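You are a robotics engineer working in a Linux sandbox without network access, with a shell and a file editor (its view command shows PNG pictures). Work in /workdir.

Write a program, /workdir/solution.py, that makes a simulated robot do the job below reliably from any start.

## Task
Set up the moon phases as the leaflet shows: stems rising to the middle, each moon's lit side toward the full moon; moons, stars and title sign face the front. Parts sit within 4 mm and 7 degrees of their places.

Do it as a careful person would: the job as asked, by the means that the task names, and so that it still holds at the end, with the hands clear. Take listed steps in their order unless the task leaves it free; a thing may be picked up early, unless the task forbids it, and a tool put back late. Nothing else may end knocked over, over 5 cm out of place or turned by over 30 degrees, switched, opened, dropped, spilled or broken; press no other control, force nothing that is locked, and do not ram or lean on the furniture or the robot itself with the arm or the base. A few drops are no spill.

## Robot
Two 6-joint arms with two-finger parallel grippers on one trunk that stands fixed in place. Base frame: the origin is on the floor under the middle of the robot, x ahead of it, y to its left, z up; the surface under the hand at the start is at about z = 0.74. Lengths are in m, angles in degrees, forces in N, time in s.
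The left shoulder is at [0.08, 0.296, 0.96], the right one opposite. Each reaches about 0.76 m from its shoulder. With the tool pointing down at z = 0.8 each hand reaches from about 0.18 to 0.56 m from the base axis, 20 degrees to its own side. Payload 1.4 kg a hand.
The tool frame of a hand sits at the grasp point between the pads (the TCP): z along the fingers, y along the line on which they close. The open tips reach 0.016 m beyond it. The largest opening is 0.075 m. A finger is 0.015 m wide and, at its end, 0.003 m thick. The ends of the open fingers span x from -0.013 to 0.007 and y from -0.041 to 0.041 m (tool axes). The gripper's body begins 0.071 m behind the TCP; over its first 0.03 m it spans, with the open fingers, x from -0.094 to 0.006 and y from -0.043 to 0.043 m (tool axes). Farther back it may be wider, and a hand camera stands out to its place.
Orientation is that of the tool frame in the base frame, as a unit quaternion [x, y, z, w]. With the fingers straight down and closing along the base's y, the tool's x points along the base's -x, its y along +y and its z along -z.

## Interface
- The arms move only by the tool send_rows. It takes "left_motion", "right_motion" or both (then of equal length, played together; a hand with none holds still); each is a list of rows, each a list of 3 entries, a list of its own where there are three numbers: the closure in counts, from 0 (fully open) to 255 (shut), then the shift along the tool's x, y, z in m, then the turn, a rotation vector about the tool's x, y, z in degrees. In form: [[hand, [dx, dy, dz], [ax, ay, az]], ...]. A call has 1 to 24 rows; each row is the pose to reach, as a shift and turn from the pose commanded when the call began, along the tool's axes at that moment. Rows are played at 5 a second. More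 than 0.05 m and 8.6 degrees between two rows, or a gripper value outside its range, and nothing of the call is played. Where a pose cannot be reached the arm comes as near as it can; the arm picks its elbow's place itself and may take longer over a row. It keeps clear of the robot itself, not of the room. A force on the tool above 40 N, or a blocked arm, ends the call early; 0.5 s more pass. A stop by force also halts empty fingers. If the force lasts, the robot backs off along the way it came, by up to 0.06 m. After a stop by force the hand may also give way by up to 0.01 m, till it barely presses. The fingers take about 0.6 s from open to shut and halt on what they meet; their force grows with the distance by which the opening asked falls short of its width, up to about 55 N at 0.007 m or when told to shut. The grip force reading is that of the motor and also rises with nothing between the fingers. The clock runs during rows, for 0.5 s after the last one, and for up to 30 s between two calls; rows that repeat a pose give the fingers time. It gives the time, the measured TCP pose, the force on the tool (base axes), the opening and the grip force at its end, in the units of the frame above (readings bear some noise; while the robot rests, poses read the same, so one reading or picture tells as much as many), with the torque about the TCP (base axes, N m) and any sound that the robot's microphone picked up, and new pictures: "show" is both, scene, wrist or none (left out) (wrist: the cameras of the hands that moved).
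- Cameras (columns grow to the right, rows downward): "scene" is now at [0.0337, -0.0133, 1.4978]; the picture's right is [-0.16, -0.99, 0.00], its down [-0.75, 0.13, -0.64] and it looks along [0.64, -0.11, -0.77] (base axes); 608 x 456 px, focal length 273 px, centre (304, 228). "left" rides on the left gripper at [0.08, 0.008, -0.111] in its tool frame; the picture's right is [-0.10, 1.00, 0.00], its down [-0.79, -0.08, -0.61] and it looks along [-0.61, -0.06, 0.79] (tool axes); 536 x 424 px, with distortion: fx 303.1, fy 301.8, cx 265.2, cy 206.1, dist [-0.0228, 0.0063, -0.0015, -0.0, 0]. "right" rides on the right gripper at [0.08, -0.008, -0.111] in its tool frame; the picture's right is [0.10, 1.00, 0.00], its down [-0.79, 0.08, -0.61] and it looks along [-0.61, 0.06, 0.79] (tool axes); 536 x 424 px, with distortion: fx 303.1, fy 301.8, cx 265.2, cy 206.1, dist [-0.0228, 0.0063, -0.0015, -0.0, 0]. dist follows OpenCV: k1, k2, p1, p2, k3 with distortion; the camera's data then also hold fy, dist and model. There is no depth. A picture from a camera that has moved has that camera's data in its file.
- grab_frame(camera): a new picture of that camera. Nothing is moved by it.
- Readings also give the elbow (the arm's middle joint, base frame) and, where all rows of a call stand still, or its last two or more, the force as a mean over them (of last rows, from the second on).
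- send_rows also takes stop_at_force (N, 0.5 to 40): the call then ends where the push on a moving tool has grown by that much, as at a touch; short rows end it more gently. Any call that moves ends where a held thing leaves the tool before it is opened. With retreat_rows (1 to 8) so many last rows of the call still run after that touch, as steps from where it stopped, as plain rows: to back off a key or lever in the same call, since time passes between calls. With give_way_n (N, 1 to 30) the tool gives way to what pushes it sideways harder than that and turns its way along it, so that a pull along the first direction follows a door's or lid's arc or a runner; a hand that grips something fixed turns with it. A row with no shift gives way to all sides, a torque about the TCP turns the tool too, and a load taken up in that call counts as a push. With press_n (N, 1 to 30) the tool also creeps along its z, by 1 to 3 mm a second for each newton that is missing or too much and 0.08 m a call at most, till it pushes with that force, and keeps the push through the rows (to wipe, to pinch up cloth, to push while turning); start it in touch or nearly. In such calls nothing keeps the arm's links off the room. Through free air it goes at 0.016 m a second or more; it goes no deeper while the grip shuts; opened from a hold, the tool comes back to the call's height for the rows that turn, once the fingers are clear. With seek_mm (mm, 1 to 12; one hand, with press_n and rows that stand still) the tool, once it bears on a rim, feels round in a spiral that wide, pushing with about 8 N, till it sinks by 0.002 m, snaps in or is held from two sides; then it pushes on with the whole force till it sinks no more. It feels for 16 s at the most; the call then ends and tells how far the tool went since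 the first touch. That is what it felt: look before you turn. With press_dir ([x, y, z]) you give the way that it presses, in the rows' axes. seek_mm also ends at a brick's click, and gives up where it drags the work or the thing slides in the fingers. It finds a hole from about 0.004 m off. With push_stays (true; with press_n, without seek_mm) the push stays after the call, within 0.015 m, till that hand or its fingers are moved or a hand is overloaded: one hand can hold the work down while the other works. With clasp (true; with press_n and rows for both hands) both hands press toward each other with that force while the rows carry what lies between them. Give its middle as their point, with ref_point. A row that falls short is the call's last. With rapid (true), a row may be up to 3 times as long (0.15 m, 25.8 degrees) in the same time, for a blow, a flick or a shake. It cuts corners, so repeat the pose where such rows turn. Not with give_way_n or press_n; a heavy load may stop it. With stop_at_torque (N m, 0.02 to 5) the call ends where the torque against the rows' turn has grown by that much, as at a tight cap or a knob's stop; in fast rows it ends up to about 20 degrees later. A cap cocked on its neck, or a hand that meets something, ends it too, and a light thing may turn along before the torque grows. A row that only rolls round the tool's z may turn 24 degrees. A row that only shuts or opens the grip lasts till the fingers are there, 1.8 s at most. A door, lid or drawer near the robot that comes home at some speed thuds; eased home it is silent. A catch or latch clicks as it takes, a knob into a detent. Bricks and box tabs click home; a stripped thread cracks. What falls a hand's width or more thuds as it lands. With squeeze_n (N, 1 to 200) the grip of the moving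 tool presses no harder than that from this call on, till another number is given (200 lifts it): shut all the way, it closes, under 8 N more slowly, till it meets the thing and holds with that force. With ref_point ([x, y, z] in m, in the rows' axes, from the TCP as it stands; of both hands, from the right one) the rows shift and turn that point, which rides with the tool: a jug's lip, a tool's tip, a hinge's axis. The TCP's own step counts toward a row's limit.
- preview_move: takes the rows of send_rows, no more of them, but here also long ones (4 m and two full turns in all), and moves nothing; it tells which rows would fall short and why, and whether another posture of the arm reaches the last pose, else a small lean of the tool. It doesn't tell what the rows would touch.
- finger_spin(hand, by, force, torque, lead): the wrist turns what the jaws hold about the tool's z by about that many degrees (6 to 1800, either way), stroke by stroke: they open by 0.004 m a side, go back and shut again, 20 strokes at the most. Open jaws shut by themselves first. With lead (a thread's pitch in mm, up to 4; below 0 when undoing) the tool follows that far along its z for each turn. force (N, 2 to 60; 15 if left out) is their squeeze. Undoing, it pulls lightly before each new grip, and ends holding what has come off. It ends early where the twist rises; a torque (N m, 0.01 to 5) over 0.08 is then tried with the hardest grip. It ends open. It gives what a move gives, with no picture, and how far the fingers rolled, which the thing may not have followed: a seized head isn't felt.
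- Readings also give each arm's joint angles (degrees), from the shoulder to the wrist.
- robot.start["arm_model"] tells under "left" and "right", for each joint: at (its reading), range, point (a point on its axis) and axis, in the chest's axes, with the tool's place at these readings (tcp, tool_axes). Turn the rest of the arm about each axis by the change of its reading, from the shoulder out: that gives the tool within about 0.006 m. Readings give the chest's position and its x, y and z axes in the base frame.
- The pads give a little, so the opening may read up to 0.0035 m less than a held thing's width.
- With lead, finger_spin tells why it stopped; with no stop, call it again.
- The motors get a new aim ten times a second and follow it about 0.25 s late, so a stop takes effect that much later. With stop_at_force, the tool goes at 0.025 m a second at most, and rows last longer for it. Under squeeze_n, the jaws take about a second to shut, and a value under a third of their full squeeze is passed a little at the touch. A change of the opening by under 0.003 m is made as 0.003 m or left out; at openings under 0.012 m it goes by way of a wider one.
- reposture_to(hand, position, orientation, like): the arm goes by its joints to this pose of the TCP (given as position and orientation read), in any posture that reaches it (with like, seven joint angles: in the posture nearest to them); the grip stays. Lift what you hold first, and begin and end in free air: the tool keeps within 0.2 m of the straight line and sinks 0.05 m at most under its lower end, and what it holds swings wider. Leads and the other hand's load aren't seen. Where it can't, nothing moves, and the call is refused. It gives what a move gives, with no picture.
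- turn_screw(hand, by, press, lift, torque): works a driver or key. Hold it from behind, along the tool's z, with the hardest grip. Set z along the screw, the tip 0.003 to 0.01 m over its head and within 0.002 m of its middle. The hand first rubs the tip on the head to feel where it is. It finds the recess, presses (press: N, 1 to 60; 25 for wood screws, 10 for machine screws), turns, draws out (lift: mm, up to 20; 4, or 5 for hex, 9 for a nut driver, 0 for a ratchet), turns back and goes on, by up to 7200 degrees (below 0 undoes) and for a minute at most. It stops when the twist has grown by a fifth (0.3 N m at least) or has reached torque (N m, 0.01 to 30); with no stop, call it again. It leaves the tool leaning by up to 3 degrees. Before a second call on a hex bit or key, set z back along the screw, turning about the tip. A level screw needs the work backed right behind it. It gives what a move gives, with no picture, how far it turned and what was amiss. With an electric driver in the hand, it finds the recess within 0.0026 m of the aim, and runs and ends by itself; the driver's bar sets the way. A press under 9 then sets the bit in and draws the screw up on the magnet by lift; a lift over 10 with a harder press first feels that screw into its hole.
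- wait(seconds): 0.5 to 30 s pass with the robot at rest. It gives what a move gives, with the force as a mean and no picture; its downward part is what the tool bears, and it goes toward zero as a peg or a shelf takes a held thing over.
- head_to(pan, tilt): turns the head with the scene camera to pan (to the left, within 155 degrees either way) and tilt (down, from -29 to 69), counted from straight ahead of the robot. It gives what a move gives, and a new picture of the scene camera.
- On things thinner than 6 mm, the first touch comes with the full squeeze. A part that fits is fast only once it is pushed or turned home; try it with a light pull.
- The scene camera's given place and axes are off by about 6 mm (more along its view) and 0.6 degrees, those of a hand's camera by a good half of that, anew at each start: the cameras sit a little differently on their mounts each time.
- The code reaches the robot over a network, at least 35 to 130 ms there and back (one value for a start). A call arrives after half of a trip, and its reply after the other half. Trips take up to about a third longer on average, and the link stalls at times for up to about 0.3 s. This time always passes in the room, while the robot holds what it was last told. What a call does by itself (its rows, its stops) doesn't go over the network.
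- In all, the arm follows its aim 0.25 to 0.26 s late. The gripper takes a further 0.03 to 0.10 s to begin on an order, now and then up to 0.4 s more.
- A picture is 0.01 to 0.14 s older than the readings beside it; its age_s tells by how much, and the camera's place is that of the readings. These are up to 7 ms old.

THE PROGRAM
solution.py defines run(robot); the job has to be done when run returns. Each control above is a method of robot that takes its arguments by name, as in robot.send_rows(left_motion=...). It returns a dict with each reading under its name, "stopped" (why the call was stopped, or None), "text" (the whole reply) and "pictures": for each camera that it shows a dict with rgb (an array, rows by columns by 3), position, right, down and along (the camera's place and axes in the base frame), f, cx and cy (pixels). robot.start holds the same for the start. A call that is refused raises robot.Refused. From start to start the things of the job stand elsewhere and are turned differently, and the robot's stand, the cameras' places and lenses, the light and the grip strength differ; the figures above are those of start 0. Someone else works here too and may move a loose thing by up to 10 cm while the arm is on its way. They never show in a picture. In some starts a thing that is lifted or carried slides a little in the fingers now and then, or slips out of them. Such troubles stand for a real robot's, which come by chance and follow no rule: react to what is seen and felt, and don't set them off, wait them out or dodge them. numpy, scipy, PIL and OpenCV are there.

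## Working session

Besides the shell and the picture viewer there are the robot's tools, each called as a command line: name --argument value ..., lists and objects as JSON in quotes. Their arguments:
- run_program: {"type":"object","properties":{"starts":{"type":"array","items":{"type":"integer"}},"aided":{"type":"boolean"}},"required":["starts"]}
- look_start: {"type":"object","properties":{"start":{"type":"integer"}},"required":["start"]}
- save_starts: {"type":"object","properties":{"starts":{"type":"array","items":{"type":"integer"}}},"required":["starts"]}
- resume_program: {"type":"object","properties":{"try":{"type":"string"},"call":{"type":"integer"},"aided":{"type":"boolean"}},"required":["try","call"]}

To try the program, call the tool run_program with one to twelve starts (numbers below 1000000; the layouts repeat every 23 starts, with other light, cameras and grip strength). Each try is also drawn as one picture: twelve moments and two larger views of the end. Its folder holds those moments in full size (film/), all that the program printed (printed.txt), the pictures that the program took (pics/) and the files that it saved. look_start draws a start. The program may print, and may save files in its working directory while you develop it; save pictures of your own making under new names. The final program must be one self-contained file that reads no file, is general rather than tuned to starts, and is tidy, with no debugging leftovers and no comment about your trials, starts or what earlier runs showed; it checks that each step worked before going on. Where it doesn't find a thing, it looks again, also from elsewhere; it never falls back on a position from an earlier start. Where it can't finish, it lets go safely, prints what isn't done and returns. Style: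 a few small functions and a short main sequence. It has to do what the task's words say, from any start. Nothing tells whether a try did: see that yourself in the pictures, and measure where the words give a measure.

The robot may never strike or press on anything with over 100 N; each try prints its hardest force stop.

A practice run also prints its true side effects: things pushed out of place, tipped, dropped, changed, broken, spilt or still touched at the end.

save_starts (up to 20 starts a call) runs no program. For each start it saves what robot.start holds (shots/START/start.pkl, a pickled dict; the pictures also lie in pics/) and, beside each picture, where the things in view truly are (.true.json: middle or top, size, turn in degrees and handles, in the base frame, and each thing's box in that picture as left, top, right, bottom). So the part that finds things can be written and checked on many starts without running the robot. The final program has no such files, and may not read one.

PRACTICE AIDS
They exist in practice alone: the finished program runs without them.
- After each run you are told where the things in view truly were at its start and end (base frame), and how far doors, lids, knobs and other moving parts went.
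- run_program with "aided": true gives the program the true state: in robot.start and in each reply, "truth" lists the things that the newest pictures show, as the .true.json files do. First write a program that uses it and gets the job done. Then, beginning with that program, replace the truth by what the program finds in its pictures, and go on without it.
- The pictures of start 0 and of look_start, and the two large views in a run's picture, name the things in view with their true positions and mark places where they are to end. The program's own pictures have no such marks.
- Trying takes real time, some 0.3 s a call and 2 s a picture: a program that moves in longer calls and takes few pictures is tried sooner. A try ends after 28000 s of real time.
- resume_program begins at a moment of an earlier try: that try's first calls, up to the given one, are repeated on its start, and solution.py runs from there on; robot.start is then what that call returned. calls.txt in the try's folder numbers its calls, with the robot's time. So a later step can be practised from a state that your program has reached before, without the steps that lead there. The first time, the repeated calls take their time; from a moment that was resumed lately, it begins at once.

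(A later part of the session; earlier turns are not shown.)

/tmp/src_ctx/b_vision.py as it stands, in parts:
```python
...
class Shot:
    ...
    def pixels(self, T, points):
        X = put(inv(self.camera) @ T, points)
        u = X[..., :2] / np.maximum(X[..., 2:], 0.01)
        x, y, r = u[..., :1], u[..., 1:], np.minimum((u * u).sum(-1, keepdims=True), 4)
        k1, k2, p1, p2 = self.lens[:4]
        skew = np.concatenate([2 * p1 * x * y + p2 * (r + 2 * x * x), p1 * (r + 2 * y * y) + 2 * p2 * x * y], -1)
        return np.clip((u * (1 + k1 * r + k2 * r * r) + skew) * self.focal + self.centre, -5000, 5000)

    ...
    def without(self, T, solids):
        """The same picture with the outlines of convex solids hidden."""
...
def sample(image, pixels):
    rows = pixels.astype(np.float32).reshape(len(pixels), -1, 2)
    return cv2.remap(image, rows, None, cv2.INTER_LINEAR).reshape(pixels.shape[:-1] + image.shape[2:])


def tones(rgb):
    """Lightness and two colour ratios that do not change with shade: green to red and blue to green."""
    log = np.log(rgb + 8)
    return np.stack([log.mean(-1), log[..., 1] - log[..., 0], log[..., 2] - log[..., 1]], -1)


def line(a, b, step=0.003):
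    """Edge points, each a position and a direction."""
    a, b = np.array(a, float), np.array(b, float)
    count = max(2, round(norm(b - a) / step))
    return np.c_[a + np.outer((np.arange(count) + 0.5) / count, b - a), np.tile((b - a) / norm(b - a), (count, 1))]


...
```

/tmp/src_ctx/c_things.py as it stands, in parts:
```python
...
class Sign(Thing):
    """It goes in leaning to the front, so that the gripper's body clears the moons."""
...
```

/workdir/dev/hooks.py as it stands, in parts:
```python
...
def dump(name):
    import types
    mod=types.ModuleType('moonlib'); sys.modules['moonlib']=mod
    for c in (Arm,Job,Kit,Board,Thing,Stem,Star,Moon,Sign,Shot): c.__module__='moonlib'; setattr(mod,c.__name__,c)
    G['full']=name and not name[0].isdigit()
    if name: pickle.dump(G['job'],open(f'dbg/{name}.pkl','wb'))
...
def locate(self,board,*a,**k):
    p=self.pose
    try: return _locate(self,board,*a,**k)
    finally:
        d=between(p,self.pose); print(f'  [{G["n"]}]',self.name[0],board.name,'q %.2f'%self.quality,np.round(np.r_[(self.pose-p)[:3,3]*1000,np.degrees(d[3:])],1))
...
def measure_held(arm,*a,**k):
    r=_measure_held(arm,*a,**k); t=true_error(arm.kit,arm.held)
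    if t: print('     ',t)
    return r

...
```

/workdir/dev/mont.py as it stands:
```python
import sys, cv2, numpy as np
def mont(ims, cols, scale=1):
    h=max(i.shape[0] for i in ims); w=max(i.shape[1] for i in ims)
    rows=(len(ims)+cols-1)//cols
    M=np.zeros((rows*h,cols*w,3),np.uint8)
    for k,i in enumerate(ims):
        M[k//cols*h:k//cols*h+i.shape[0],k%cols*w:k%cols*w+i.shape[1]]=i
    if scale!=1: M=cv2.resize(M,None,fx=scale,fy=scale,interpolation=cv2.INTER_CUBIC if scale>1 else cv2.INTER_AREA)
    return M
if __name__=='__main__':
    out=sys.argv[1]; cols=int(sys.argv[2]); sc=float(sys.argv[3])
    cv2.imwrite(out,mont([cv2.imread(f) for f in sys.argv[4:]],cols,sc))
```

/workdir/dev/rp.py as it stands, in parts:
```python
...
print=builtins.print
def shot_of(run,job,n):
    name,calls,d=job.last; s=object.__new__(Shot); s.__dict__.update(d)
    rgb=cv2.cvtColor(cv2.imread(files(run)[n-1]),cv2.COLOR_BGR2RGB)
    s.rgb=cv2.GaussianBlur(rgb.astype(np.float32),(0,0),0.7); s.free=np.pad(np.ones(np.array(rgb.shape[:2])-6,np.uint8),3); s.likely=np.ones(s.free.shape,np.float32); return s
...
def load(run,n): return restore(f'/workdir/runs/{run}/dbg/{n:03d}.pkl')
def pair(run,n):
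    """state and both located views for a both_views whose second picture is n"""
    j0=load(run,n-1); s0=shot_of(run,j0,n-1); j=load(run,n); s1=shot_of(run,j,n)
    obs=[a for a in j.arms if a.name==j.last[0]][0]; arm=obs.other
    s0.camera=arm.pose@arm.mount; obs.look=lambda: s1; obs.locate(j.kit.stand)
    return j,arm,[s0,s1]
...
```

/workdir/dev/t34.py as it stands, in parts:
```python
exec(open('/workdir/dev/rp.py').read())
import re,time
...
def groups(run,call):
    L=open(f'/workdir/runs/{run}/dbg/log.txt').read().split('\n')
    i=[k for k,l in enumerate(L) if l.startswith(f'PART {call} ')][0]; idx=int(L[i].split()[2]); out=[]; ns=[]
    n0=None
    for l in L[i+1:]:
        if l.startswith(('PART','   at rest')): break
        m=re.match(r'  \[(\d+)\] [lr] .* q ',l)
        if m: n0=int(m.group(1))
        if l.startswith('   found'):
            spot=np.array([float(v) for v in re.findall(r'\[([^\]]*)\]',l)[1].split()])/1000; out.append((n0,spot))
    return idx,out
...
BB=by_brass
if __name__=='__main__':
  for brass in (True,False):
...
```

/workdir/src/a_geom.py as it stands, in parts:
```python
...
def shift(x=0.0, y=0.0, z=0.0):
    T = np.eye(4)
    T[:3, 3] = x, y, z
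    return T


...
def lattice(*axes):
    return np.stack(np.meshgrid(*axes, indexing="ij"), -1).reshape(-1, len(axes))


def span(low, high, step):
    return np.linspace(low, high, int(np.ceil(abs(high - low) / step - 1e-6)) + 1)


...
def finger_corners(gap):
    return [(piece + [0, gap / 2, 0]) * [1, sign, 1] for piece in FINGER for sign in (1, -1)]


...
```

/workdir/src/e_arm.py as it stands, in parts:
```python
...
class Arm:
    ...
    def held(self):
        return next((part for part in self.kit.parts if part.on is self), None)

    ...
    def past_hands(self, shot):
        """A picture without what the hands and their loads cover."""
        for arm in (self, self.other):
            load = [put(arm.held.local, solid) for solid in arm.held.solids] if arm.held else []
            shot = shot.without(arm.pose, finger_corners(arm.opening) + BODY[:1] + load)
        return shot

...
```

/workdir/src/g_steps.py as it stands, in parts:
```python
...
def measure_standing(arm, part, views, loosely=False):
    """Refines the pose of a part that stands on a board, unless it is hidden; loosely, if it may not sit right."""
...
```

View /workdir/v/a.png

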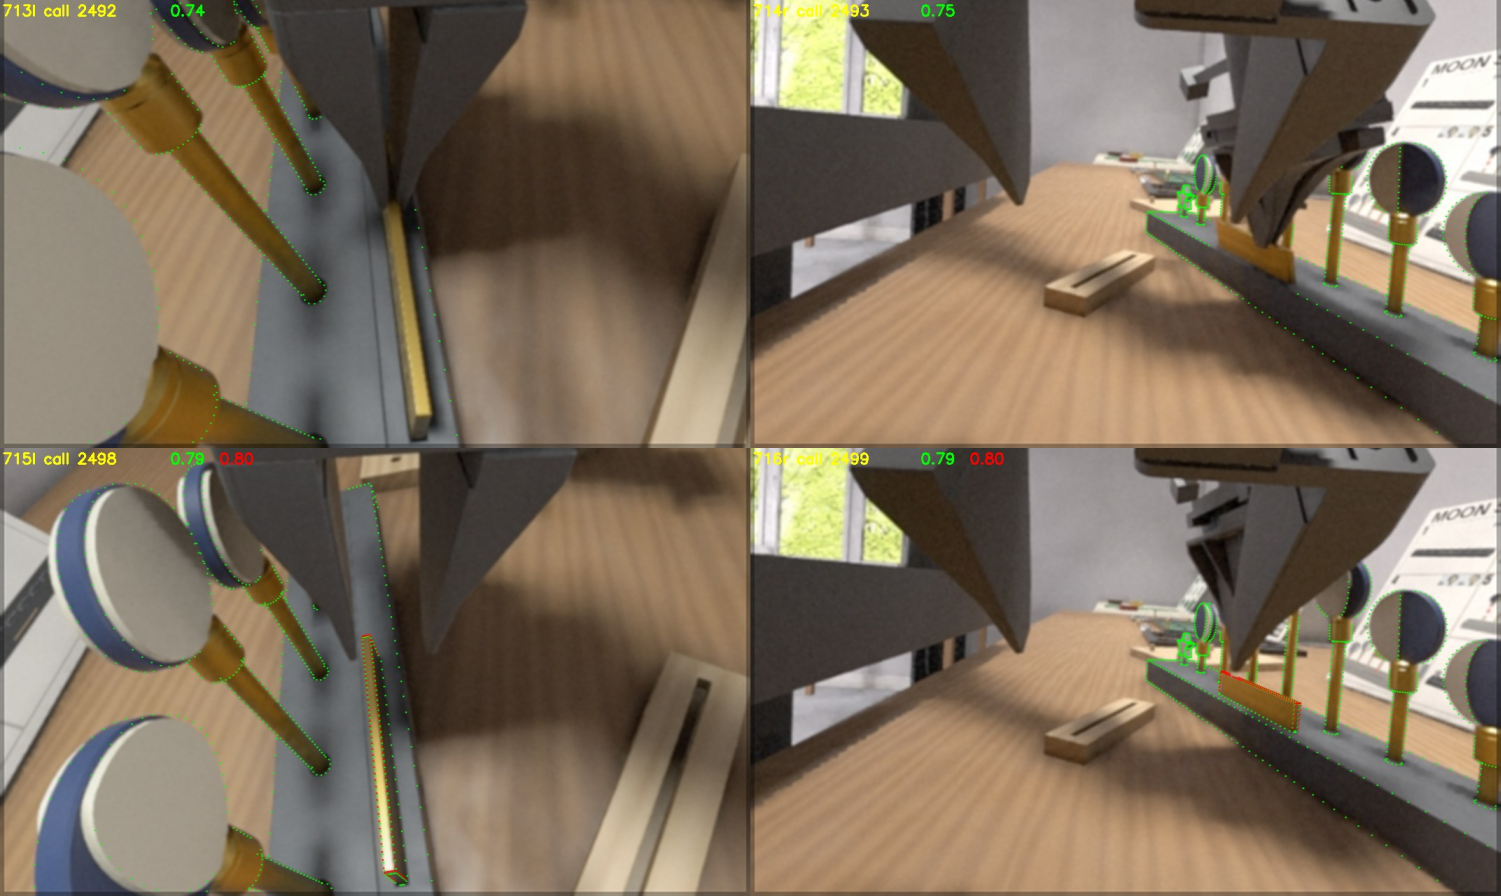

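```bash
cd /workdir; cat dev/rp.py; cat dev/t35.py | head -40; sed -n 1,262p src/b_vision.py
```

```text
exec(open('/workdir/dev/lib.py').read()); exec(open('/workdir/dev/hooks.py').read())
print=builtins.print
def shot_of(run,job,n):
    name,calls,d=job.last; s=object.__new__(Shot); s.__dict__.update(d)
    rgb=cv2.cvtColor(cv2.imread(files(run)[n-1]),cv2.COLOR_BGR2RGB)
    s.rgb=cv2.GaussianBlur(rgb.astype(np.float32),(0,0),0.7); s.free=np.pad(np.ones(np.array(rgb.shape[:2])-6,np.uint8),3); s.likely=np.ones(s.free.shape,np.float32); return s
def files(run):
    num=lambda f:int(os.path.basename(f).split('_')[0])
    return sorted([f for f in glob.glob(f'/workdir/runs/{run}/pics/*t.png') if num(f)>0],key=num)
def load(run,n): return restore(f'/workdir/runs/{run}/dbg/{n:03d}.pkl')
def pair(run,n):
    """state and both located views for a both_views whose second picture is n"""
    j0=load(run,n-1); s0=shot_of(run,j0,n-1); j=load(run,n); s1=shot_of(run,j,n)
    obs=[a for a in j.arms if a.name==j.last[0]][0]; arm=obs.other
    s0.camera=arm.pose@arm.mount; obs.look=lambda: s1; obs.locate(j.kit.stand)
    return j,arm,[s0,s1]
def crop(s,T,E,z=6,r=45,cols=((0,0,255),)):
    c=s.pixels(T[0],E[0][:,:3]).mean(0).round().astype(int); im=canvas(s,z,0.7)
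    for t,e,col in zip(T,E,cols): draw(im,s,t,e,z,col)
    im=np.pad(im,((r*z,r*z),(r*z,r*z),(0,0))); c=np.clip(c,0,[535,423])
    return cv2.rotate(im[c[1]*z:(c[1]+2*r)*z,c[0]*z:(c[0]+2*r)*z],cv2.ROTATE_180)
__name__='x'; exec(open('/workdir/dev/t34.py').read())
for run,calls in eval(sys.argv[1]):
  for c in calls:
    j,part,res=replay(run,c)
    builtins.print(run,c,' | '.join('%.2f %s %.0f u%.0f'%(q,(put(T,[0,0,part.middle])*1000).round().astype(int),lean_of(T),1000*unrest(j.kit,put(T,part.points))) for q,T,v in res))


# ---------------------------------------------------------------- pictures and edge models

class Shot:
    """A picture with its camera's pose. free marks the pixels that nothing known hides, likely those where edges count."""

    def __init__(self, picture):
        axes = np.c_[picture["right"], picture["down"], picture["along"]]
        self.camera = pose(Rotation.from_matrix(axes), picture["position"])
        self.focal = np.array([picture["f"], picture.get("fy", picture["f"])])
        self.centre = np.array([picture["cx"], picture["cy"]])
        self.lens = picture.get("dist", np.zeros(5))
        self.rgb = cv2.GaussianBlur(picture["rgb"].astype(np.float32), (0, 0), 0.7)
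        self.free = np.pad(np.ones(np.array(self.rgb.shape[:2]) - 6, np.uint8), 3)
        self.likely = np.ones(self.free.shape, np.float32)

    def changed(self, **changes):
        other = object.__new__(Shot)
        other.__dict__.update(self.__dict__, **changes)
        return other

    def pixels(self, T, points):
        X = put(inv(self.camera) @ T, points)
        u = X[..., :2] / np.maximum(X[..., 2:], 0.01)
        x, y, r = u[..., :1], u[..., 1:], np.minimum((u * u).sum(-1, keepdims=True), 4)
        k1, k2, p1, p2 = self.lens[:4]
        skew = np.concatenate([2 * p1 * x * y + p2 * (r + 2 * x * x), p1 * (r + 2 * y * y) + 2 * p2 * x * y], -1)
        return np.clip((u * (1 + k1 * r + k2 * r * r) + skew) * self.focal + self.centre, -5000, 5000)

    def eye(self, T):
        return (inv(T) @ self.camera)[:3, 3]

    def without(self, T, solids):
        """The same picture with the outlines of convex solids hidden."""
        other = self.changed(free=self.free.copy())
        for solid in solids:
            if put(inv(self.camera) @ T, solid)[:, 2].min() < 0.005:
                continue
            outline = cv2.convexHull(self.pixels(T, solid).round().astype(np.int32))
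            cv2.fillConvexPoly(other.free, outline, 0)
            cv2.polylines(other.free, [outline], True, 0, 6)
        return other

    def past(self, parts):
        """The same picture without what those of the parts cover whose places are known."""
        shot = self
        for part in parts:
            if part.known:
                shot = shot.without(part.pose, part.solids)
        return shot


def sample(image, pixels):
    rows = pixels.astype(np.float32).reshape(len(pixels), -1, 2)
    return cv2.remap(image, rows, None, cv2.INTER_LINEAR).reshape(pixels.shape[:-1] + image.shape[2:])


def tones(rgb):
    """Lightness and two colour ratios that do not change with shade: green to red and blue to green."""
    log = np.log(rgb + 8)
    return np.stack([log.mean(-1), log[..., 1] - log[..., 0], log[..., 2] - log[..., 1]], -1)


def line(a, b, step=0.003):
    """Edge points, each a position and a direction."""
    a, b = np.array(a, float), np.array(b, float)
    count = max(2, round(norm(b - a) / step))
    return np.c_[a + np.outer((np.arange(count) + 0.5) / count, b - a), np.tile((b - a) / norm(b - a), (count, 1))]


def arc(centre, radius, degrees, u=(1, 0, 0), v=(0, 1, 0)):
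    c, s = np.cos(np.radians(degrees))[:, None], np.sin(np.radians(degrees))[:, None]
    return np.c_[centre + radius * (c * u + s * v), c * v - s * u]


def hole(x, y, z, radius):
    return arc(np.array([x, y, z]), radius, np.arange(0, 360, 30))


def box(eye, size, step=0.005):
    """The visible edges of a box that stands on z = 0, but for the foot of a face that is seen edge on."""
    x, y, z = size[0] / 2, size[1] / 2, size[2]
    corners, ahead = [(-x, -y), (x, -y), (x, y), (-x, y)], [-y - eye[1], eye[0] - x, eye[1] - y, -x - eye[0]]
    edges = []
    for i in range(4):
        a, b = corners[i], corners[(i + 1) % 4]
        spacing = step * (norm(np.subtract(a, b)) / 0.15) ** 0.5
        foot = line([*a, 0], [*b, 0], spacing)
        apart = z * ahead[i] / np.hypot(ahead[i], eye[2]) / norm(foot[:, :3] - eye, axis=1)
        edges += [line([*a, z], [*b, z], spacing), foot[apart > 0.015]]
        if max(ahead[i], ahead[i - 1]) > 0:
            edges.append(line([*a, 0], [*a, z], step))
    return np.vstack(edges)


def rod(eye, radius, low, high, foot=False, top=False, step=0.003):
    """The outline of a cylinder round z."""
    near = np.r_[eye[:2], 0] / norm(eye[:2])
    across, k = np.cross([0, 0, 1], near), min(radius / norm(eye[:2]), 1)
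    sides = [radius * (k * near + sign * np.sqrt(1 - k * k) * across) for sign in (1, -1)]
    edges = [line(side + [0, 0, low], side + [0, 0, high], step) for side in sides]
    if foot:
        edges.append(arc(np.array([0, 0, low]), radius, span(-50, 50, 10), near * np.sign(eye[2] - low), across))
    if top:
        edges.append(arc(np.array([0, 0, high]), radius, span(-50, 50, 20), near * np.sign(high - eye[2]), across))
    return np.vstack(edges)


def moved(T, edges):
    return np.c_[put(T, edges[:, :3]), edges[:, 3:] @ T[:3, :3].T]


def in_sight(points, eye, solids):
    """Which points have no solid, given as its pose and its faces, in their line of sight."""
    keep = np.ones(len(points), bool)
    for T, faces in solids:
        normals = faces[:, :3] @ T[:3, :3].T
        start = normals @ (eye - T[:3, 3]) + faces[:, 3]
        rate = (points - eye) @ normals.T + 1e-12
        cross = -start / rate
        keep &= np.where(rate < 0, cross, 0).max(1) > np.where(rate > 0, cross, 1).min(1).clip(max=0.995)
    return keep


def unhidden(edges, eye, solids):
    keep = in_sight(edges[:, :3], eye, solids)
    return edges[keep] if keep.any() else edges[:1]


def edge_pixels(shot, T, edges):
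    at = shot.pixels(T, edges[:, :3])
    along = shot.pixels(T, edges[:, :3] + 1e-4 * edges[:, 3:]) - at
    along /= norm(along, axis=1, keepdims=True) + 1e-12
    return at, along, np.c_[-along[:, 1], along[:, 0]]


def find_edges(shot, T, edges, reach):
    """For each model point the picture's edge next to it: its pixel, normal and weight, and what is in view."""
    at, along, across = edge_pixels(shot, T, edges)
    offsets = span(-reach - 1.5, reach + 1.5, 0.5)
    strip = at[:, None] + offsets[:, None] * across[:, None]
    profile = sum(sample(shot.rgb, strip + k * along[:, None]) for k in (-1.2, 0, 1.2)) / 3
    slope = norm((profile[:, 4:] - profile[:, :-4]) / (profile.mean(1, keepdims=True) + 12), axis=2) / 2
    offsets, middle = offsets[3:-3], slope[:, 1:-1]
    peaks = (middle >= slope[:, :-2]) & (middle > slope[:, 2:]) & (sample(shot.likely, strip[:, 3:-3]) > 0.5)
    merit = peaks * np.minimum(middle, 0.25) * np.exp(-(offsets / reach) ** 2)
    rows, best = np.arange(len(edges)), merit.argmax(1)
    a, b, c = (slope[rows, best + k] for k in range(3))
    offset = offsets[best] + np.clip(0.25 * (a - c) / np.minimum(a - 2 * b + c, -1e-9), -0.5, 0.5)
    in_view = sample(shot.free, at[:, None])[:, 0] > 0
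    weight = in_view * (merit.max(1) > 0) * np.clip((b - 0.025) / 0.06, 0, 1)
    return at + offset[:, None] * across, across, weight, in_view


def adjust(terms, spread, x, expected=0, reaches=(8, 5, 3, 2, 2)):
    """Refines shifts and turns x, off by about spread (m and degrees), till edge models lie on their pictures.

    A term is a picture, a model and the model's pose as a function of x. Also gives, for each term, how many
    of its points lie on edges and how many are in view.
    """
    stiffness = np.diag(2 / (spread * np.resize(np.repeat([1, np.pi / 180], 3), len(x))) ** 2)
    for reach in reaches:
        edges = [model(shot.eye(placed(x))) for shot, model, placed in terms]
        found = [find_edges(shot, placed(x), e, reach) for (shot, _, placed), e in zip(terms, edges)]
        weight = np.concatenate([f[2] for f in found])

        def misses(y):
            return [((shot.pixels(placed(y), e[:, :3]) - f[0]) * f[1]).sum(1)
                    for (shot, _, placed), e, f in zip(terms, edges, found)]
        miss = np.concatenate(misses(x))
        J = np.stack([np.concatenate(misses(x + step)) - miss for step in np.eye(len(x)) * 1e-5], 1) / 1e-5
        for _ in range(4):
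            w = weight / (1 + (miss / (0.4 * reach)) ** 2) ** 2
            step = -np.linalg.solve(J.T @ (J * w[:, None]) + stiffness, J.T @ (w * miss) + stiffness @ (x - expected))
            x, miss = x + step, miss + J @ step
    return x, np.array([((f[2] * (abs(miss) < 1)).sum(), f[3].sum()) for f, miss in zip(found, misses(x))])


def share(tally, least=16):
    return tally[..., 0] / np.maximum(tally[..., 1], least)


def fit(views, model, T, spread, reaches=(8, 5, 3, 2, 2), start=None, least=16):
    """Refines the pose T of a model in some pictures; also gives the share of it that lies on edges."""
    terms = [(shot, model, lambda x: T @ nudge(x)) for shot in views]
    x, tally = adjust(terms, spread, between(T, T if start is None else start), 0, reaches)
    return T @ nudge(x), share(tally.sum(0), least)


def edge_maps(shot):
    """For eight directions, how much each pixel speaks for or against an edge."""
    log = np.log(cv2.GaussianBlur(shot.rgb, (0, 0), 1.0) + 12)
    gx, gy = cv2.Sobel(log, -1, 1, 0) / 8, cv2.Sobel(log, -1, 0, 1) / 8
    maps = np.stack([norm(gx * np.cos(a) + gy * np.sin(a), axis=2) for a in np.arange(8, dtype=np.float32) * np.pi / 8])
    maps = np.clip(maps - 0.7 * np.roll(maps, 4, 0), 0, 0.07) / 0.07 * shot.likely - 0.3
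    return np.stack([cv2.dilate(m, np.ones((3, 3))) for m in maps]) * shot.free


def edge_cells(shot, T, edges):
    """Where edge points fall in the edge maps: direction, row and column."""
    at, _, across = edge_pixels(shot, T, edges)
    return np.c_[(np.arctan2(across[:, 1], across[:, 0]) * 8 / np.pi).round() % 8, at[:, ::-1].round()].astype(int)


def votes(shot, edges, poses):
    """How well the edges lie on the picture's in each of many poses."""
    maps = edge_maps(shot)
    cells = edge_cells(shot, np.eye(4), np.vstack([moved(T, edges) for T in poses])).clip(0, np.array(maps.shape) - 1)
    return maps[tuple(cells.T)].reshape(len(poses), -1).sum(1)


def slider(shot, reach):
    """A function that gives the votes for edges in a pose, for every shift in the picture of up to reach pixels."""
    maps, size = np.pad(edge_maps(shot), [(0, 0)] + [(2 * reach, 2 * reach)] * 2), 2 * reach + 1

    def slid(T, edges):
        cells, total = edge_cells(shot, T, edges) + [0, reach, reach], np.zeros((size, size), np.float32)
        inside = ((cells >= 0) & (cells < np.array(maps.shape) - [0, 2 * reach, 2 * reach])).all(1)
        for k, v, u in cells[inside]:
            total += maps[k, v:v + size, u:u + size]
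        return total, inside
    return slid


def sweep(shot, model, T, reach, turns=(0,), zooms=(1,)):
    """Slides the model over the picture, up to reach pixels; gives the best pose for each turn and zoom."""
    slid, edges, results = slider(shot, reach), model(shot.eye(T)), []
    for angle, zoom in itertools.product(turns, zooms):
        M = turn("z", angle) @ inv(shot.camera) @ T
        M[:3, 3] /= zoom
        total, inside = slid(shot.camera @ M, edges)
        if inside.any():
            slide = np.array(np.unravel_index(total.argmax(), total.shape))[::-1] - reach
            M[:2, 3] += slide / shot.focal * np.median(put(M, edges[inside, :3])[:, 2])
            results.append((total.max(), shot.camera @ M))
    return [M for _, M in sorted(results, key=lambda r: -r[0])]


def hunt(views, model, centre, attitudes, shifts):
    """Tries a model about a centre in each attitude with all shifts; gives the best pose for each, the best first."""
    offsets = [(shot.pixels(shift(*centre), shifts) - shot.pixels(np.eye(4), centre)).round().astype(int) for shot in views]
    reach, results = min(abs(np.array(offsets)).max(), 110), []
    sliders = [slider(shot, reach) for shot in views]
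    cells = [(offset.clip(-reach, reach) + reach) @ [1, 2 * reach + 1] for offset in offsets]
    for attitude in attitudes:
        T, total = shift(*centre) @ attitude, 0
        for shot, slid, cell in zip(views, sliders, cells):
            eye = shot.eye(T)
            edges = model(eye)
            broadside = norm(np.cross(edges[:, 3:], eye / norm(eye)), axis=1)
            total += slid(T, edges[np.diff(np.cumsum(broadside).round(), prepend=0) > 0])[0].take(cell)
        results.append((total.max(), shift(*shifts[total.argmax()]) @ T))
    return [T for _, T in sorted(results, key=lambda r: -r[0])]


def search(shot, model, T, spread, reach, turns=(0,), zooms=(1,)):
    """The best of the fits that start from a sweep's best results, and from either side of the best of these."""
    def merit(result):
        return result[1] - 0.002 * norm(between(T, result[0])[:3] / spread[:3]) ** 2
    best = max([fit([shot], model, T, spread, start=M) for M in [T] + sweep(shot, model, T, reach, turns, zooms)[:4]], key=merit)
    return max([best] + [fit([shot], model, T, spread, (5, 3, 2, 2), best[0] @ shift(x)) for x in (-0.008, 0.008)], key=merit)
```

```bash
cd /workdir; cat src/d_tmoons.py; cat dev/lib.py
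```

```text
# ---------------------------------------------------------------- telling the moons apart

def board_tone(shot, board):
    pixels = shot.pixels(board.pose, board.points)[:, None]
    return np.median(tones(sample(shot.rgb, pixels))[sample(shot.free, pixels) > 0], 0)


def colour_maps(shot, wood):
    """How much each pixel looks like navy (-1 to 1) and like brass (0 to 1), judged against a board's tone."""
    tone = tones(shot.rgb) - wood
    blue = tone[..., 1] + tone[..., 2]
    navy, brass = np.clip((blue - tone[..., 0] / 4 - 0.32) / 0.08, -1, 1), np.clip((-blue - 0.3) / 0.2, 0, 1)
    return np.dstack([navy, brass]).astype(np.float32) * shot.free[..., None]


def moon_skin():
    """Evenly spread points on a moon's rim and faces: position, normal, and x in parts of the half chord."""
    outward = arc(np.zeros(3), 1, np.arange(-20, 201, 10), v=(0, 0, 1))[:, :3]
    rim = [np.c_[Moon.radius * outward + [0, y, 0], outward, -np.ones(len(outward)) * 2] for y in (-0.0015, 0.0015)]
    disc = lattice(span(-0.0195, 0.0195, 0.003), [0], span(-0.018, 0.018, 0.004))
    disc = disc[norm(disc, axis=1) < 0.0205]
    chord = disc[:, 0] / np.sqrt(Moon.radius ** 2 - disc[:, 2] ** 2)
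    faces = [np.c_[disc + [0, 0.004 * s, 0], np.tile([0, s, 0], (len(disc), 1)), chord] for s in (1, -1)]
    return np.vstack(rim + faces) + [0, 0, Moon.middle, 0, 0, 0, 0]


SKIN = moon_skin()


def navy_votes(views, maps, spots, yaw, skin, others=()):
    """For moons at the spots, how much navy the pictures show at each point of the skin."""
    votes, turned = 0, moved(turn("z", yaw), skin[:, :6])
    points = spots[:, None] + turned[:, :3]
    for shot, image in zip(views, maps):
        sight = shot.camera[:3, 3] - points
        weight = np.clip((sight * turned[:, 3:]).sum(2) / norm(sight, axis=2), 0, 1)
        weight *= in_sight(points.mean(0), shot.camera[:3, 3], others)
        votes += weight * sample(image[..., 0], shot.pixels(np.eye(4), points))
    return votes


def moon_spots(views, maps, spots, count):
    """The poses, among the spots and all yaws, at which rims and sockets of standing moons are seen best."""
    socket = spots[:, None] + lattice([0], [0], (0.001, 0.005, 0.009))
    brass = sum(sample(image[..., 1], shot.pixels(np.eye(4), socket)).mean(1) for shot, image in zip(views, maps))
    likely = np.argsort(-brass)[:1200]
    spots, yaws, rim = spots[likely], np.arange(0, 180, 12), SKIN[SKIN[:, 6] < -1][::2]
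    scores = np.array([4 * navy_votes(views, maps, spots, yaw, rim).mean(1) + brass[likely] for yaw in yaws])
    found = []
    for _ in range(count):
        k, i = np.unravel_index(scores.argmax(), scores.shape)
        found.append(upright(*spots[i], yaws[k]))
        scores[:, norm(spots - spots[i], axis=1) < 0.024] = -9
    return found


def phase_fits(views, maps, T, others, moons):
    """For each of the moons, the pose near T in which its dark part explains the most navy, and how much."""
    spots, yaws = T[:3, 3] + lattice(*[span(-0.006, 0.006, 0.002)] * 2, [0]), np.arange(0, 360, 10)
    votes = np.array([navy_votes(views, maps, spots, yaw, SKIN, others) for yaw in yaws])
    fits = []
    for moon in moons:
        scores = votes @ (SKIN[:, 6] < moon.terminator)
        k, i = np.unravel_index(scores.argmax(), scores.shape)
        fits.append((scores[k, i], upright(*spots[i], yaws[k])))
    return fits


def lit_side_wrong(moon, views, maps):
    """Whether a moon's dark part is clearly seen on the side where its lit part is believed to be."""
    dark = (SKIN[:, 6] < moon.terminator) & (SKIN[:, 6] > -2)
    spot = put(moon.pose, [[0, 0, moon.middle]]) - [0, 0, moon.middle]
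    believed, turned = [navy_votes(views, maps, spot, yaw_of(moon.pose) + half, SKIN)[0] @ dark for half in (0, 180)]
    print("   lit", moon.name, believed, turned)
    return turned > believed + 20


def name_moons(kit, moons, views):
    """Finds the moons that stand on their rack and tells each one's phase and lit side."""
    rack = kit.moon_rack
    maps = [colour_maps(shot, board_tone(shot, rack)) for shot in views]
    spots = put(rack.pose, lattice(span(-0.075, 0.075, 0.0025), span(-0.11, 0.11, 0.0025), rack.size[2:]))
    poses = moon_spots(views, maps, spots, len(moons))
    cores = [(T, moons[0].cores[0]) for T in poses]
    fits = [phase_fits(views, maps, T, cores[:j] + cores[j + 1:], moons) for j, T in enumerate(poses)]
    merit = np.array([[score - abs(wrap(yaw_of(T) - yaw_of(kit.stand.pose @ moon.place))) / 1000
                       for moon, (score, T) in zip(moons, row)] for row in fits])
    for j, i in zip(*linear_sum_assignment(-merit)):
        moon, T = moons[i], fits[j][i][1]
        others = [(inv(T) @ M, faces) for M, faces in cores[:j] + cores[j + 1:]]
        seen, _ = fit(views, lambda eye: unhidden(moon.edges(eye), eye, others), T,
                      [0.003, 0.003, 0.001, 0.3, 0.3, 8], (5, 3, 2, 2))
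        moon.on, moon.local = rack, inv(rack.pose) @ upright(*seen[:2, 3], T[2, 3], yaw_of(seen))
import glob,sys,pickle
sys.path.insert(0,'/workdir/dev')
for f in sorted(glob.glob('/workdir/src/*.py')): exec(compile(open(f).read(),f,'exec'))
from mont import mont
np.set_printoptions(suppress=True,precision=2,linewidth=160)
def canvas(s,z=1,g=0.7):
    im=cv2.cvtColor((255*(s.rgb/255.)**g).astype(np.uint8),cv2.COLOR_RGB2BGR); im[s.free==0]=im[s.free==0]*0.7
    return cv2.resize(im,None,fx=z,fy=z,interpolation=cv2.INTER_CUBIC)
def draw(im,s,T,E,z=1,col=(0,255,0)):
    for u in s.pixels(T,E[:,:3]):
        if abs(u).max()<2000: cv2.circle(im,tuple(((u+0.5)*z*16-8).astype(int)),9,col,-1,cv2.LINE_AA,4)
    return im
```

```bash
cd /workdir; cat > dev/t40.py <<'E'
exec(open('/workdir/dev/rp.py').read())
import re
data=[]
for d in sorted(glob.glob('/workdir/runs/06[5-7]_*')+glob.glob('/workdir/runs/073_*')):
    run=os.path.basename(d); L=open(d+'/dbg/log.txt').read()
    m=re.findall(r'\[(\d+)\] l final title sign',L)
    if not m: continue
    n=int(m[-1]); views=[]
    for k in range(n-3,n+1):
        j=load(run,k); s=shot_of(run,j,k); a=[a for a in j.arms if a.name==j.last[0]][0]; a.look=lambda: s
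        views.append(a.past_hands(a.locate(j.kit.stand)))
    measure_standing(j.arms[0],j.kit.sign,views,True)
    data.append((run,j.kit.sign.pose,[dict(v.__dict__) for v in views]))
pickle.dump(data,open('/workdir/dev/signs.pkl','wb'))
rows=[]
for run,T,views in data:
    row=[]
    for v in views:
        s=object.__new__(Shot); s.__dict__.update(v)
        P=lattice(span(-0.05,0.05,0.0005),[-0.002],span(0.028,0,0.0005)).reshape(201,57,3).transpose(1,0,2)
        px=s.pixels(T,P); row.append(sample(s.rgb,px)[...,::-1]*(0.5+0.5*sample(s.free,px))[...,None])
    rows.append(np.hstack(row))
cv2.imwrite('/workdir/v/a.png',np.vstack(rows).clip(0,255).astype(np.uint8)); print(len(data))
E
python dev/t40.py 2>&1 | tail -3
```

```text
    run=os.path.basename(d); L=open(d+'/dbg/log.txt').read()
                               ~~~~^^^^^^^^^^^^^^^^^^
FileNotFoundError: [Errno 2] No such file or directory: '/workdir/runs/066_start238/dbg/log.txt'
```

View /workdir/v/a.png

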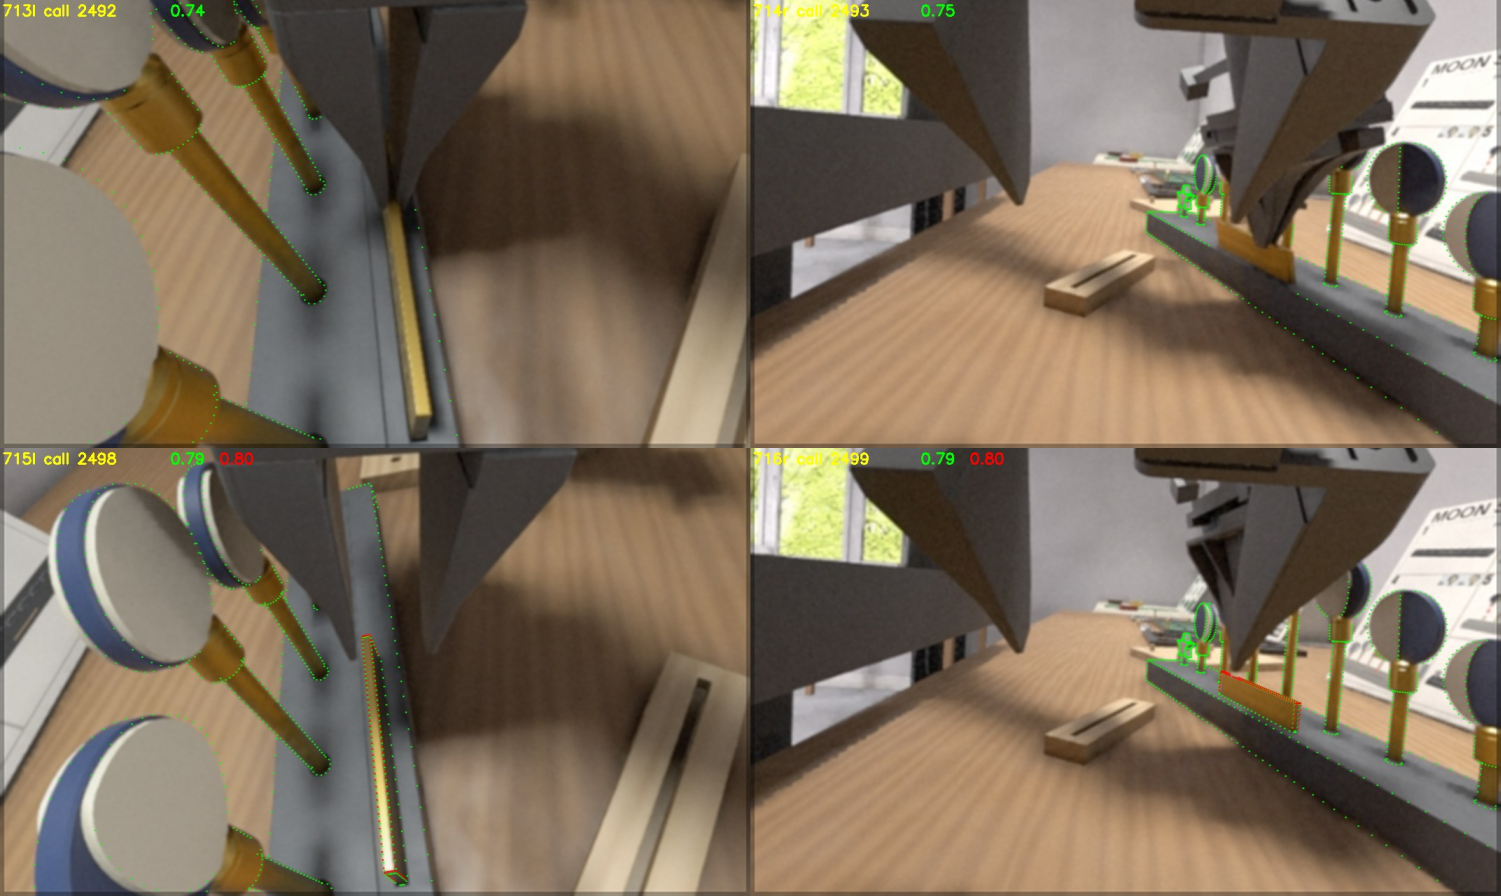

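```bash
cd /workdir; sed -i "s#    run=os.path.basename(d); L=#    if not os.path.exists(d+'/dbg/log.txt'): continue\n    run=os.path.basename(d); L=#" dev/t40.py; python dev/t40.py 2>&1 | tail -3
```

```text
  [0] r stand q 0.82 [-2.9 -1.4  1.2 -0.3 -0.1 -0.4]
  [0] r stand q 0.79 [ 0.1 -0.6  0.9  0.4  0.1 -0.1]
16
```

View /workdir/v/a.png

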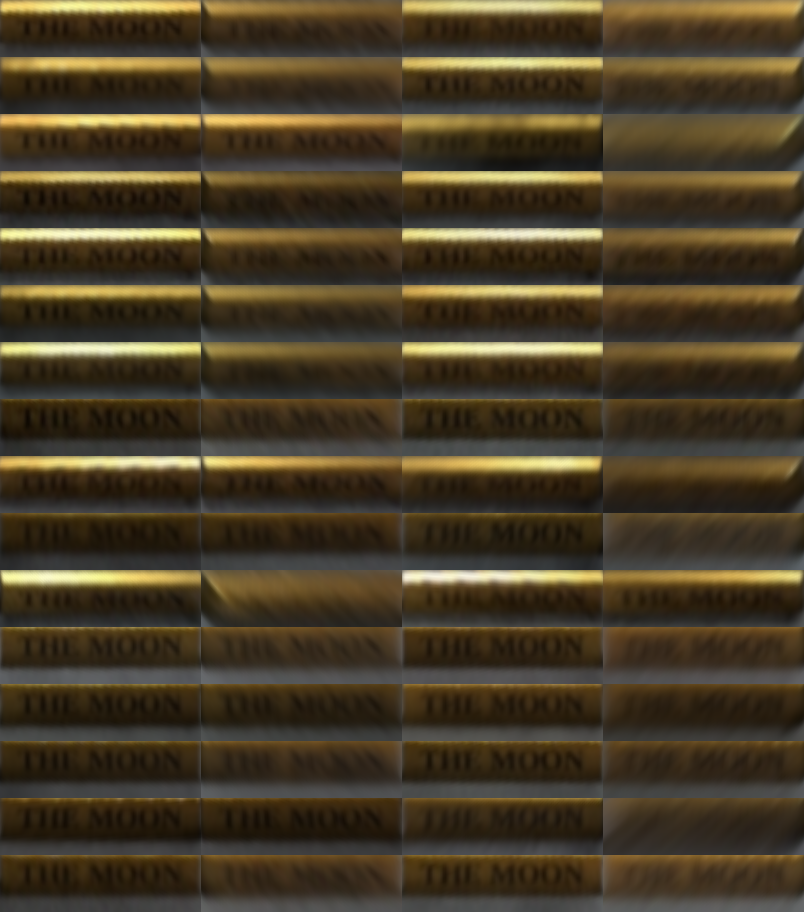

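```bash
cd /workdir; cat > dev/t41.py <<'E'
exec(open('/workdir/dev/rp.py').read())
def mk(v): s=object.__new__(Shot); s.__dict__.update(v); return s
data=[(r,T,[mk(v) for v in vs]) for r,T,vs in pickle.load(open('/workdir/dev/signs.pkl','rb'))]
def face(s,T,st=0.0005):
    P=lattice(span(-0.05,0.05,st),[-0.002],span(0.028,0,st)).reshape(round(0.1/st)+1,-1,3).transpose(1,0,2)
    return tones(sample(s.rgb,s.pixels(T,P)))[...,0]
if __name__=='__main__':
    F=np.mean([face(v[k],T,0.00025) for r,T,v in data[-5:] for k in (0,2)],0); F=F-cv2.blur(F,(81,1))
    im=cv2.resize(np.clip(128+F*600,0,255).astype(np.uint8),None,fx=3,fy=3)
    rows=[im]
    for font in (cv2.FONT_HERSHEY_TRIPLEX,cv2.FONT_HERSHEY_SIMPLEX):
        ink=cv2.putText(np.zeros((60,400),np.uint8),'THE MOON',(5,50),font,2,255,5); x,y,w,h=cv2.boundingRect(ink)
        c=np.zeros_like(im); c[108:216,120:1092]=cv2.resize(ink[y:y+h,x:x+w],(972,108)); rows.append(255-c)
    im=np.vstack(rows)
    for k in range(0,101,10): cv2.line(im,(k*12,0),(k*12,20),0,1)
    for k in range(0,29,2): cv2.line(im,(0,k*12),(20,k*12),0,1)
    cv2.imwrite('/workdir/v/a.png',im)
E
python dev/t41.py
```

```text
(no output)
```

View /workdir/v/a.png

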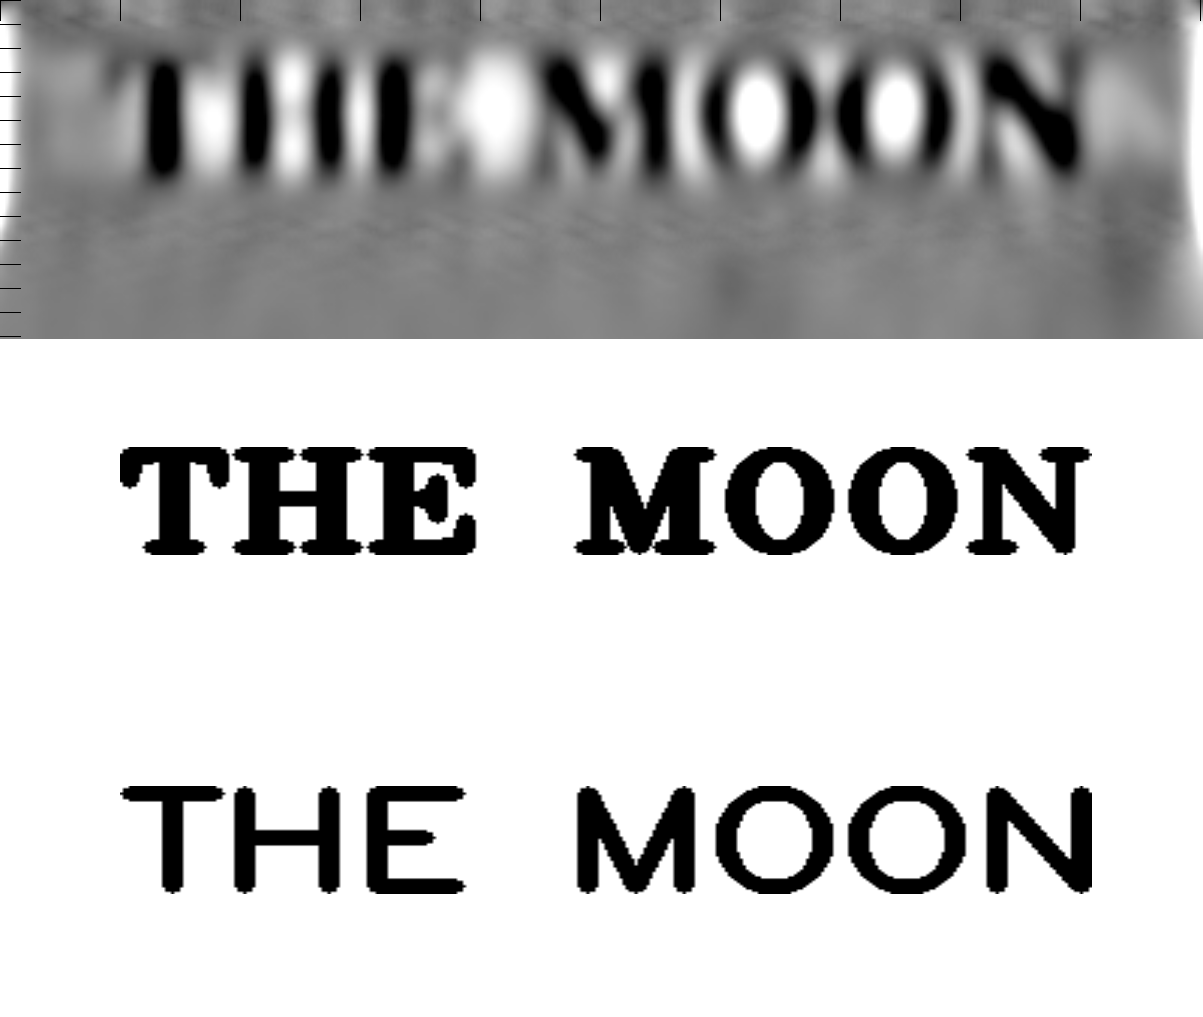

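```bash
cd /workdir; cat > src/d_usign.py <<'E'


# ---------------------------------------------------------------- reading the sign

# The thick strokes of the lettering: mm from the sign's left end at their top and at their foot.
STROKES = [(x, x) for x in (13.7, 21.3, 27.4, 32.8, 54.4, 59.6, 66.8, 71, 78)] + [(46.3, 50.2), (82.5, 89)]
FLIPS = [shift(z=Sign.middle) @ np.diag([x, y, x * y, 1]) @ shift(z=-Sign.middle) for y in (1, -1) for x in (1, -1)]


def legibility(shot, T):
    """How well the lettering of a sign in this pose shows; 0 where its front is turned away or hidden."""
    eye = shot.eye(T @ shift(z=Sign.middle))
    pixels = shot.pixels(T, lattice(span(-0.044, 0.044, 0.0005), [-0.002], span(0.025, 0.011, 0.001)).reshape(177, 15, 3))
    free = sample(shot.free, pixels)
    if -eye[1] < 0.25 * norm(eye) or free.mean() < 0.5:
        return 0
    tone = tones(sample(shot.rgb, pixels))[..., 0]
    ink = sum(np.exp(-((span(9, 91, 0.5)[:, None] - np.linspace(top, foot, 9)) / 1.7) ** 2) for top, foot in STROKES)
    dark, ink = [(cv2.blur(image, (1, 21)) - image).astype(np.float32) for image in (tone, -ink)]
    return cv2.matchTemplate(dark.clip(-0.3, 0.3) * free, -ink * -1, cv2.TM_CCOEFF_NORMED).max()
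E
cat > dev/t42.py <<'E'
__name__='x'; exec(open('/workdir/dev/t41.py').read())
import re,io,contextlib
def ang(s,T):
    e=s.eye(T@shift(z=0.014)); return -e[1]/norm(e)
for r,T,vs in data: print(r,' | '.join('%.2f: %.2f %.2f'%(ang(s,T),legibility(s,T),legibility(s,T@FLIPS[1])) for s in vs))
print('watcher')
out=[]
for d in sorted(glob.glob('/workdir/runs/067_*')+glob.glob('/workdir/runs/073_*')):
    run=os.path.basename(d)
    if not os.path.exists(d+'/dbg/log.txt'): continue
    L=open(d+'/dbg/log.txt').read(); L=L[L.rfind('16 title sign'):]
    for n in re.findall(r'\[(\d+)\] . align',L)[:2]:
        _p=builtins.print; 
        with contextlib.redirect_stdout(io.StringIO()):
            j,arm,views=pair(run,int(n))
            if not arm.held: continue
            measure_held(arm,views,carried=True)
        T=arm.held.pose; s=views[1].without(arm.pose,finger_corners(arm.opening))
        out.append((run,n,T,dict(s.__dict__),dict(views[1].__dict__)))
        print(run,n,'%.2f'%ang(s,T),['%.2f'%legibility(views[1],T@F) for F in FLIPS])
pickle.dump(out,open('/workdir/dev/signs2.pkl','wb'))
E
python dev/t42.py 2>&1 | tail -60
```

```text
065_start231 0.57: 0.78 0.37 | 0.40: 0.65 0.31 | 0.58: 0.77 0.39 | 0.40: 0.33 0.20
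065_start232 0.56: 0.78 0.39 | 0.42: 0.56 0.26 | 0.59: 0.74 0.39 | 0.41: 0.33 0.13
065_start234 0.59: 0.78 0.38 | 0.54: 0.79 0.37 | 0.50: 0.61 0.25 | 0.23: 0.00 0.00
065_start236 0.60: 0.78 0.41 | 0.41: 0.54 0.26 | 0.59: 0.77 0.40 | 0.42: 0.41 0.19
065_start238 0.59: 0.72 0.39 | 0.41: 0.69 0.40 | 0.58: 0.77 0.37 | 0.41: 0.32 0.18
065_start240 0.58: 0.77 0.38 | 0.43: 0.60 0.30 | 0.60: 0.73 0.42 | 0.42: 0.34 0.23
067_start237 0.59: 0.76 0.41 | 0.42: 0.65 0.28 | 0.60: 0.71 0.38 | 0.41: 0.34 0.17
067_start242 0.53: 0.88 0.22 | 0.39: 0.78 0.15 | 0.56: 0.87 0.22 | 0.39: 0.63 0.17
067_start243 0.60: 0.72 0.33 | 0.54: 0.78 0.36 | 0.50: 0.67 0.34 | 0.31: 0.16 0.16
067_start245 0.52: 0.88 0.28 | 0.51: 0.84 0.22 | 0.47: 0.84 0.24 | 0.27: 0.36 0.16
067_start247 0.49: 0.71 0.36 | 0.22: 0.00 0.00 | 0.59: 0.75 0.36 | 0.54: 0.73 0.38
073_start230 0.55: 0.88 0.23 | 0.38: 0.79 0.23 | 0.55: 0.87 0.24 | 0.39: 0.61 0.21
073_start233 0.55: 0.88 0.30 | 0.44: 0.83 0.31 | 0.56: 0.87 0.25 | 0.38: 0.64 0.26
073_start235 0.53: 0.89 0.24 | 0.39: 0.76 0.25 | 0.56: 0.88 0.23 | 0.37: 0.63 0.25
073_start239 0.54: 0.87 0.32 | 0.50: 0.89 0.34 | 0.46: 0.81 0.25 | 0.18: 0.00 0.00
073_start241 0.53: 0.89 0.29 | 0.38: 0.74 0.14 | 0.55: 0.87 0.31 | 0.37: 0.62 0.17
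watcher
067_start237 346 -0.75 ['0.00', '0.00', '0.19', '0.22']
067_start237 348 -0.73 ['0.00', '0.00', '0.28', '0.26']
067_start242 298 0.48 ['0.52', '0.18', '0.00', '0.00']
067_start242 300 0.48 ['0.50', '0.12', '0.00', '0.00']
067_start243 299 0.04 ['0.00', '0.00', '0.00', '0.00']
067_start243 301 0.06 ['0.00', '0.00', '0.00', '0.00']
067_start245 461 -0.44 ['0.00', '0.00', '0.26', '0.18']
067_start245 463 -0.44 ['0.00', '0.00', '0.17', '0.13']
067_start247 295 -0.68 ['0.00', '0.00', '0.20', '0.18']
067_start247 297 -0.66 ['0.00', '0.00', '0.25', '0.30']
073_start230 313 0.38 ['0.34', '0.19', '0.00', '0.00']
073_start230 315 0.40 ['0.29', '0.26', '0.00', '0.00']
073_start233 293 0.01 ['0.00', '0.00', '0.00', '0.00']
073_start233 295 0.04 ['0.00', '0.00', '0.00', '0.00']
073_start235 295 0.47 ['0.49', '0.18', '0.00', '0.00']
073_start235 297 0.47 ['0.56', '0.18', '0.00', '0.00']
073_start239 322 0.45 ['0.76', '0.22', '0.00', '0.00']
073_start239 324 0.46 ['0.73', '0.27', '0.00', '0.00']
073_start241 302 -0.68 ['0.00', '0.00', '0.20', '0.11']
073_start241 304 -0.66 ['0.00', '0.00', '0.17', '0.23']
073_start244 708 0.49 ['0.03', '0.06', '0.00', '0.00']
073_start244 710 0.51 ['0.14', '0.14', '0.00', '0.00']
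```

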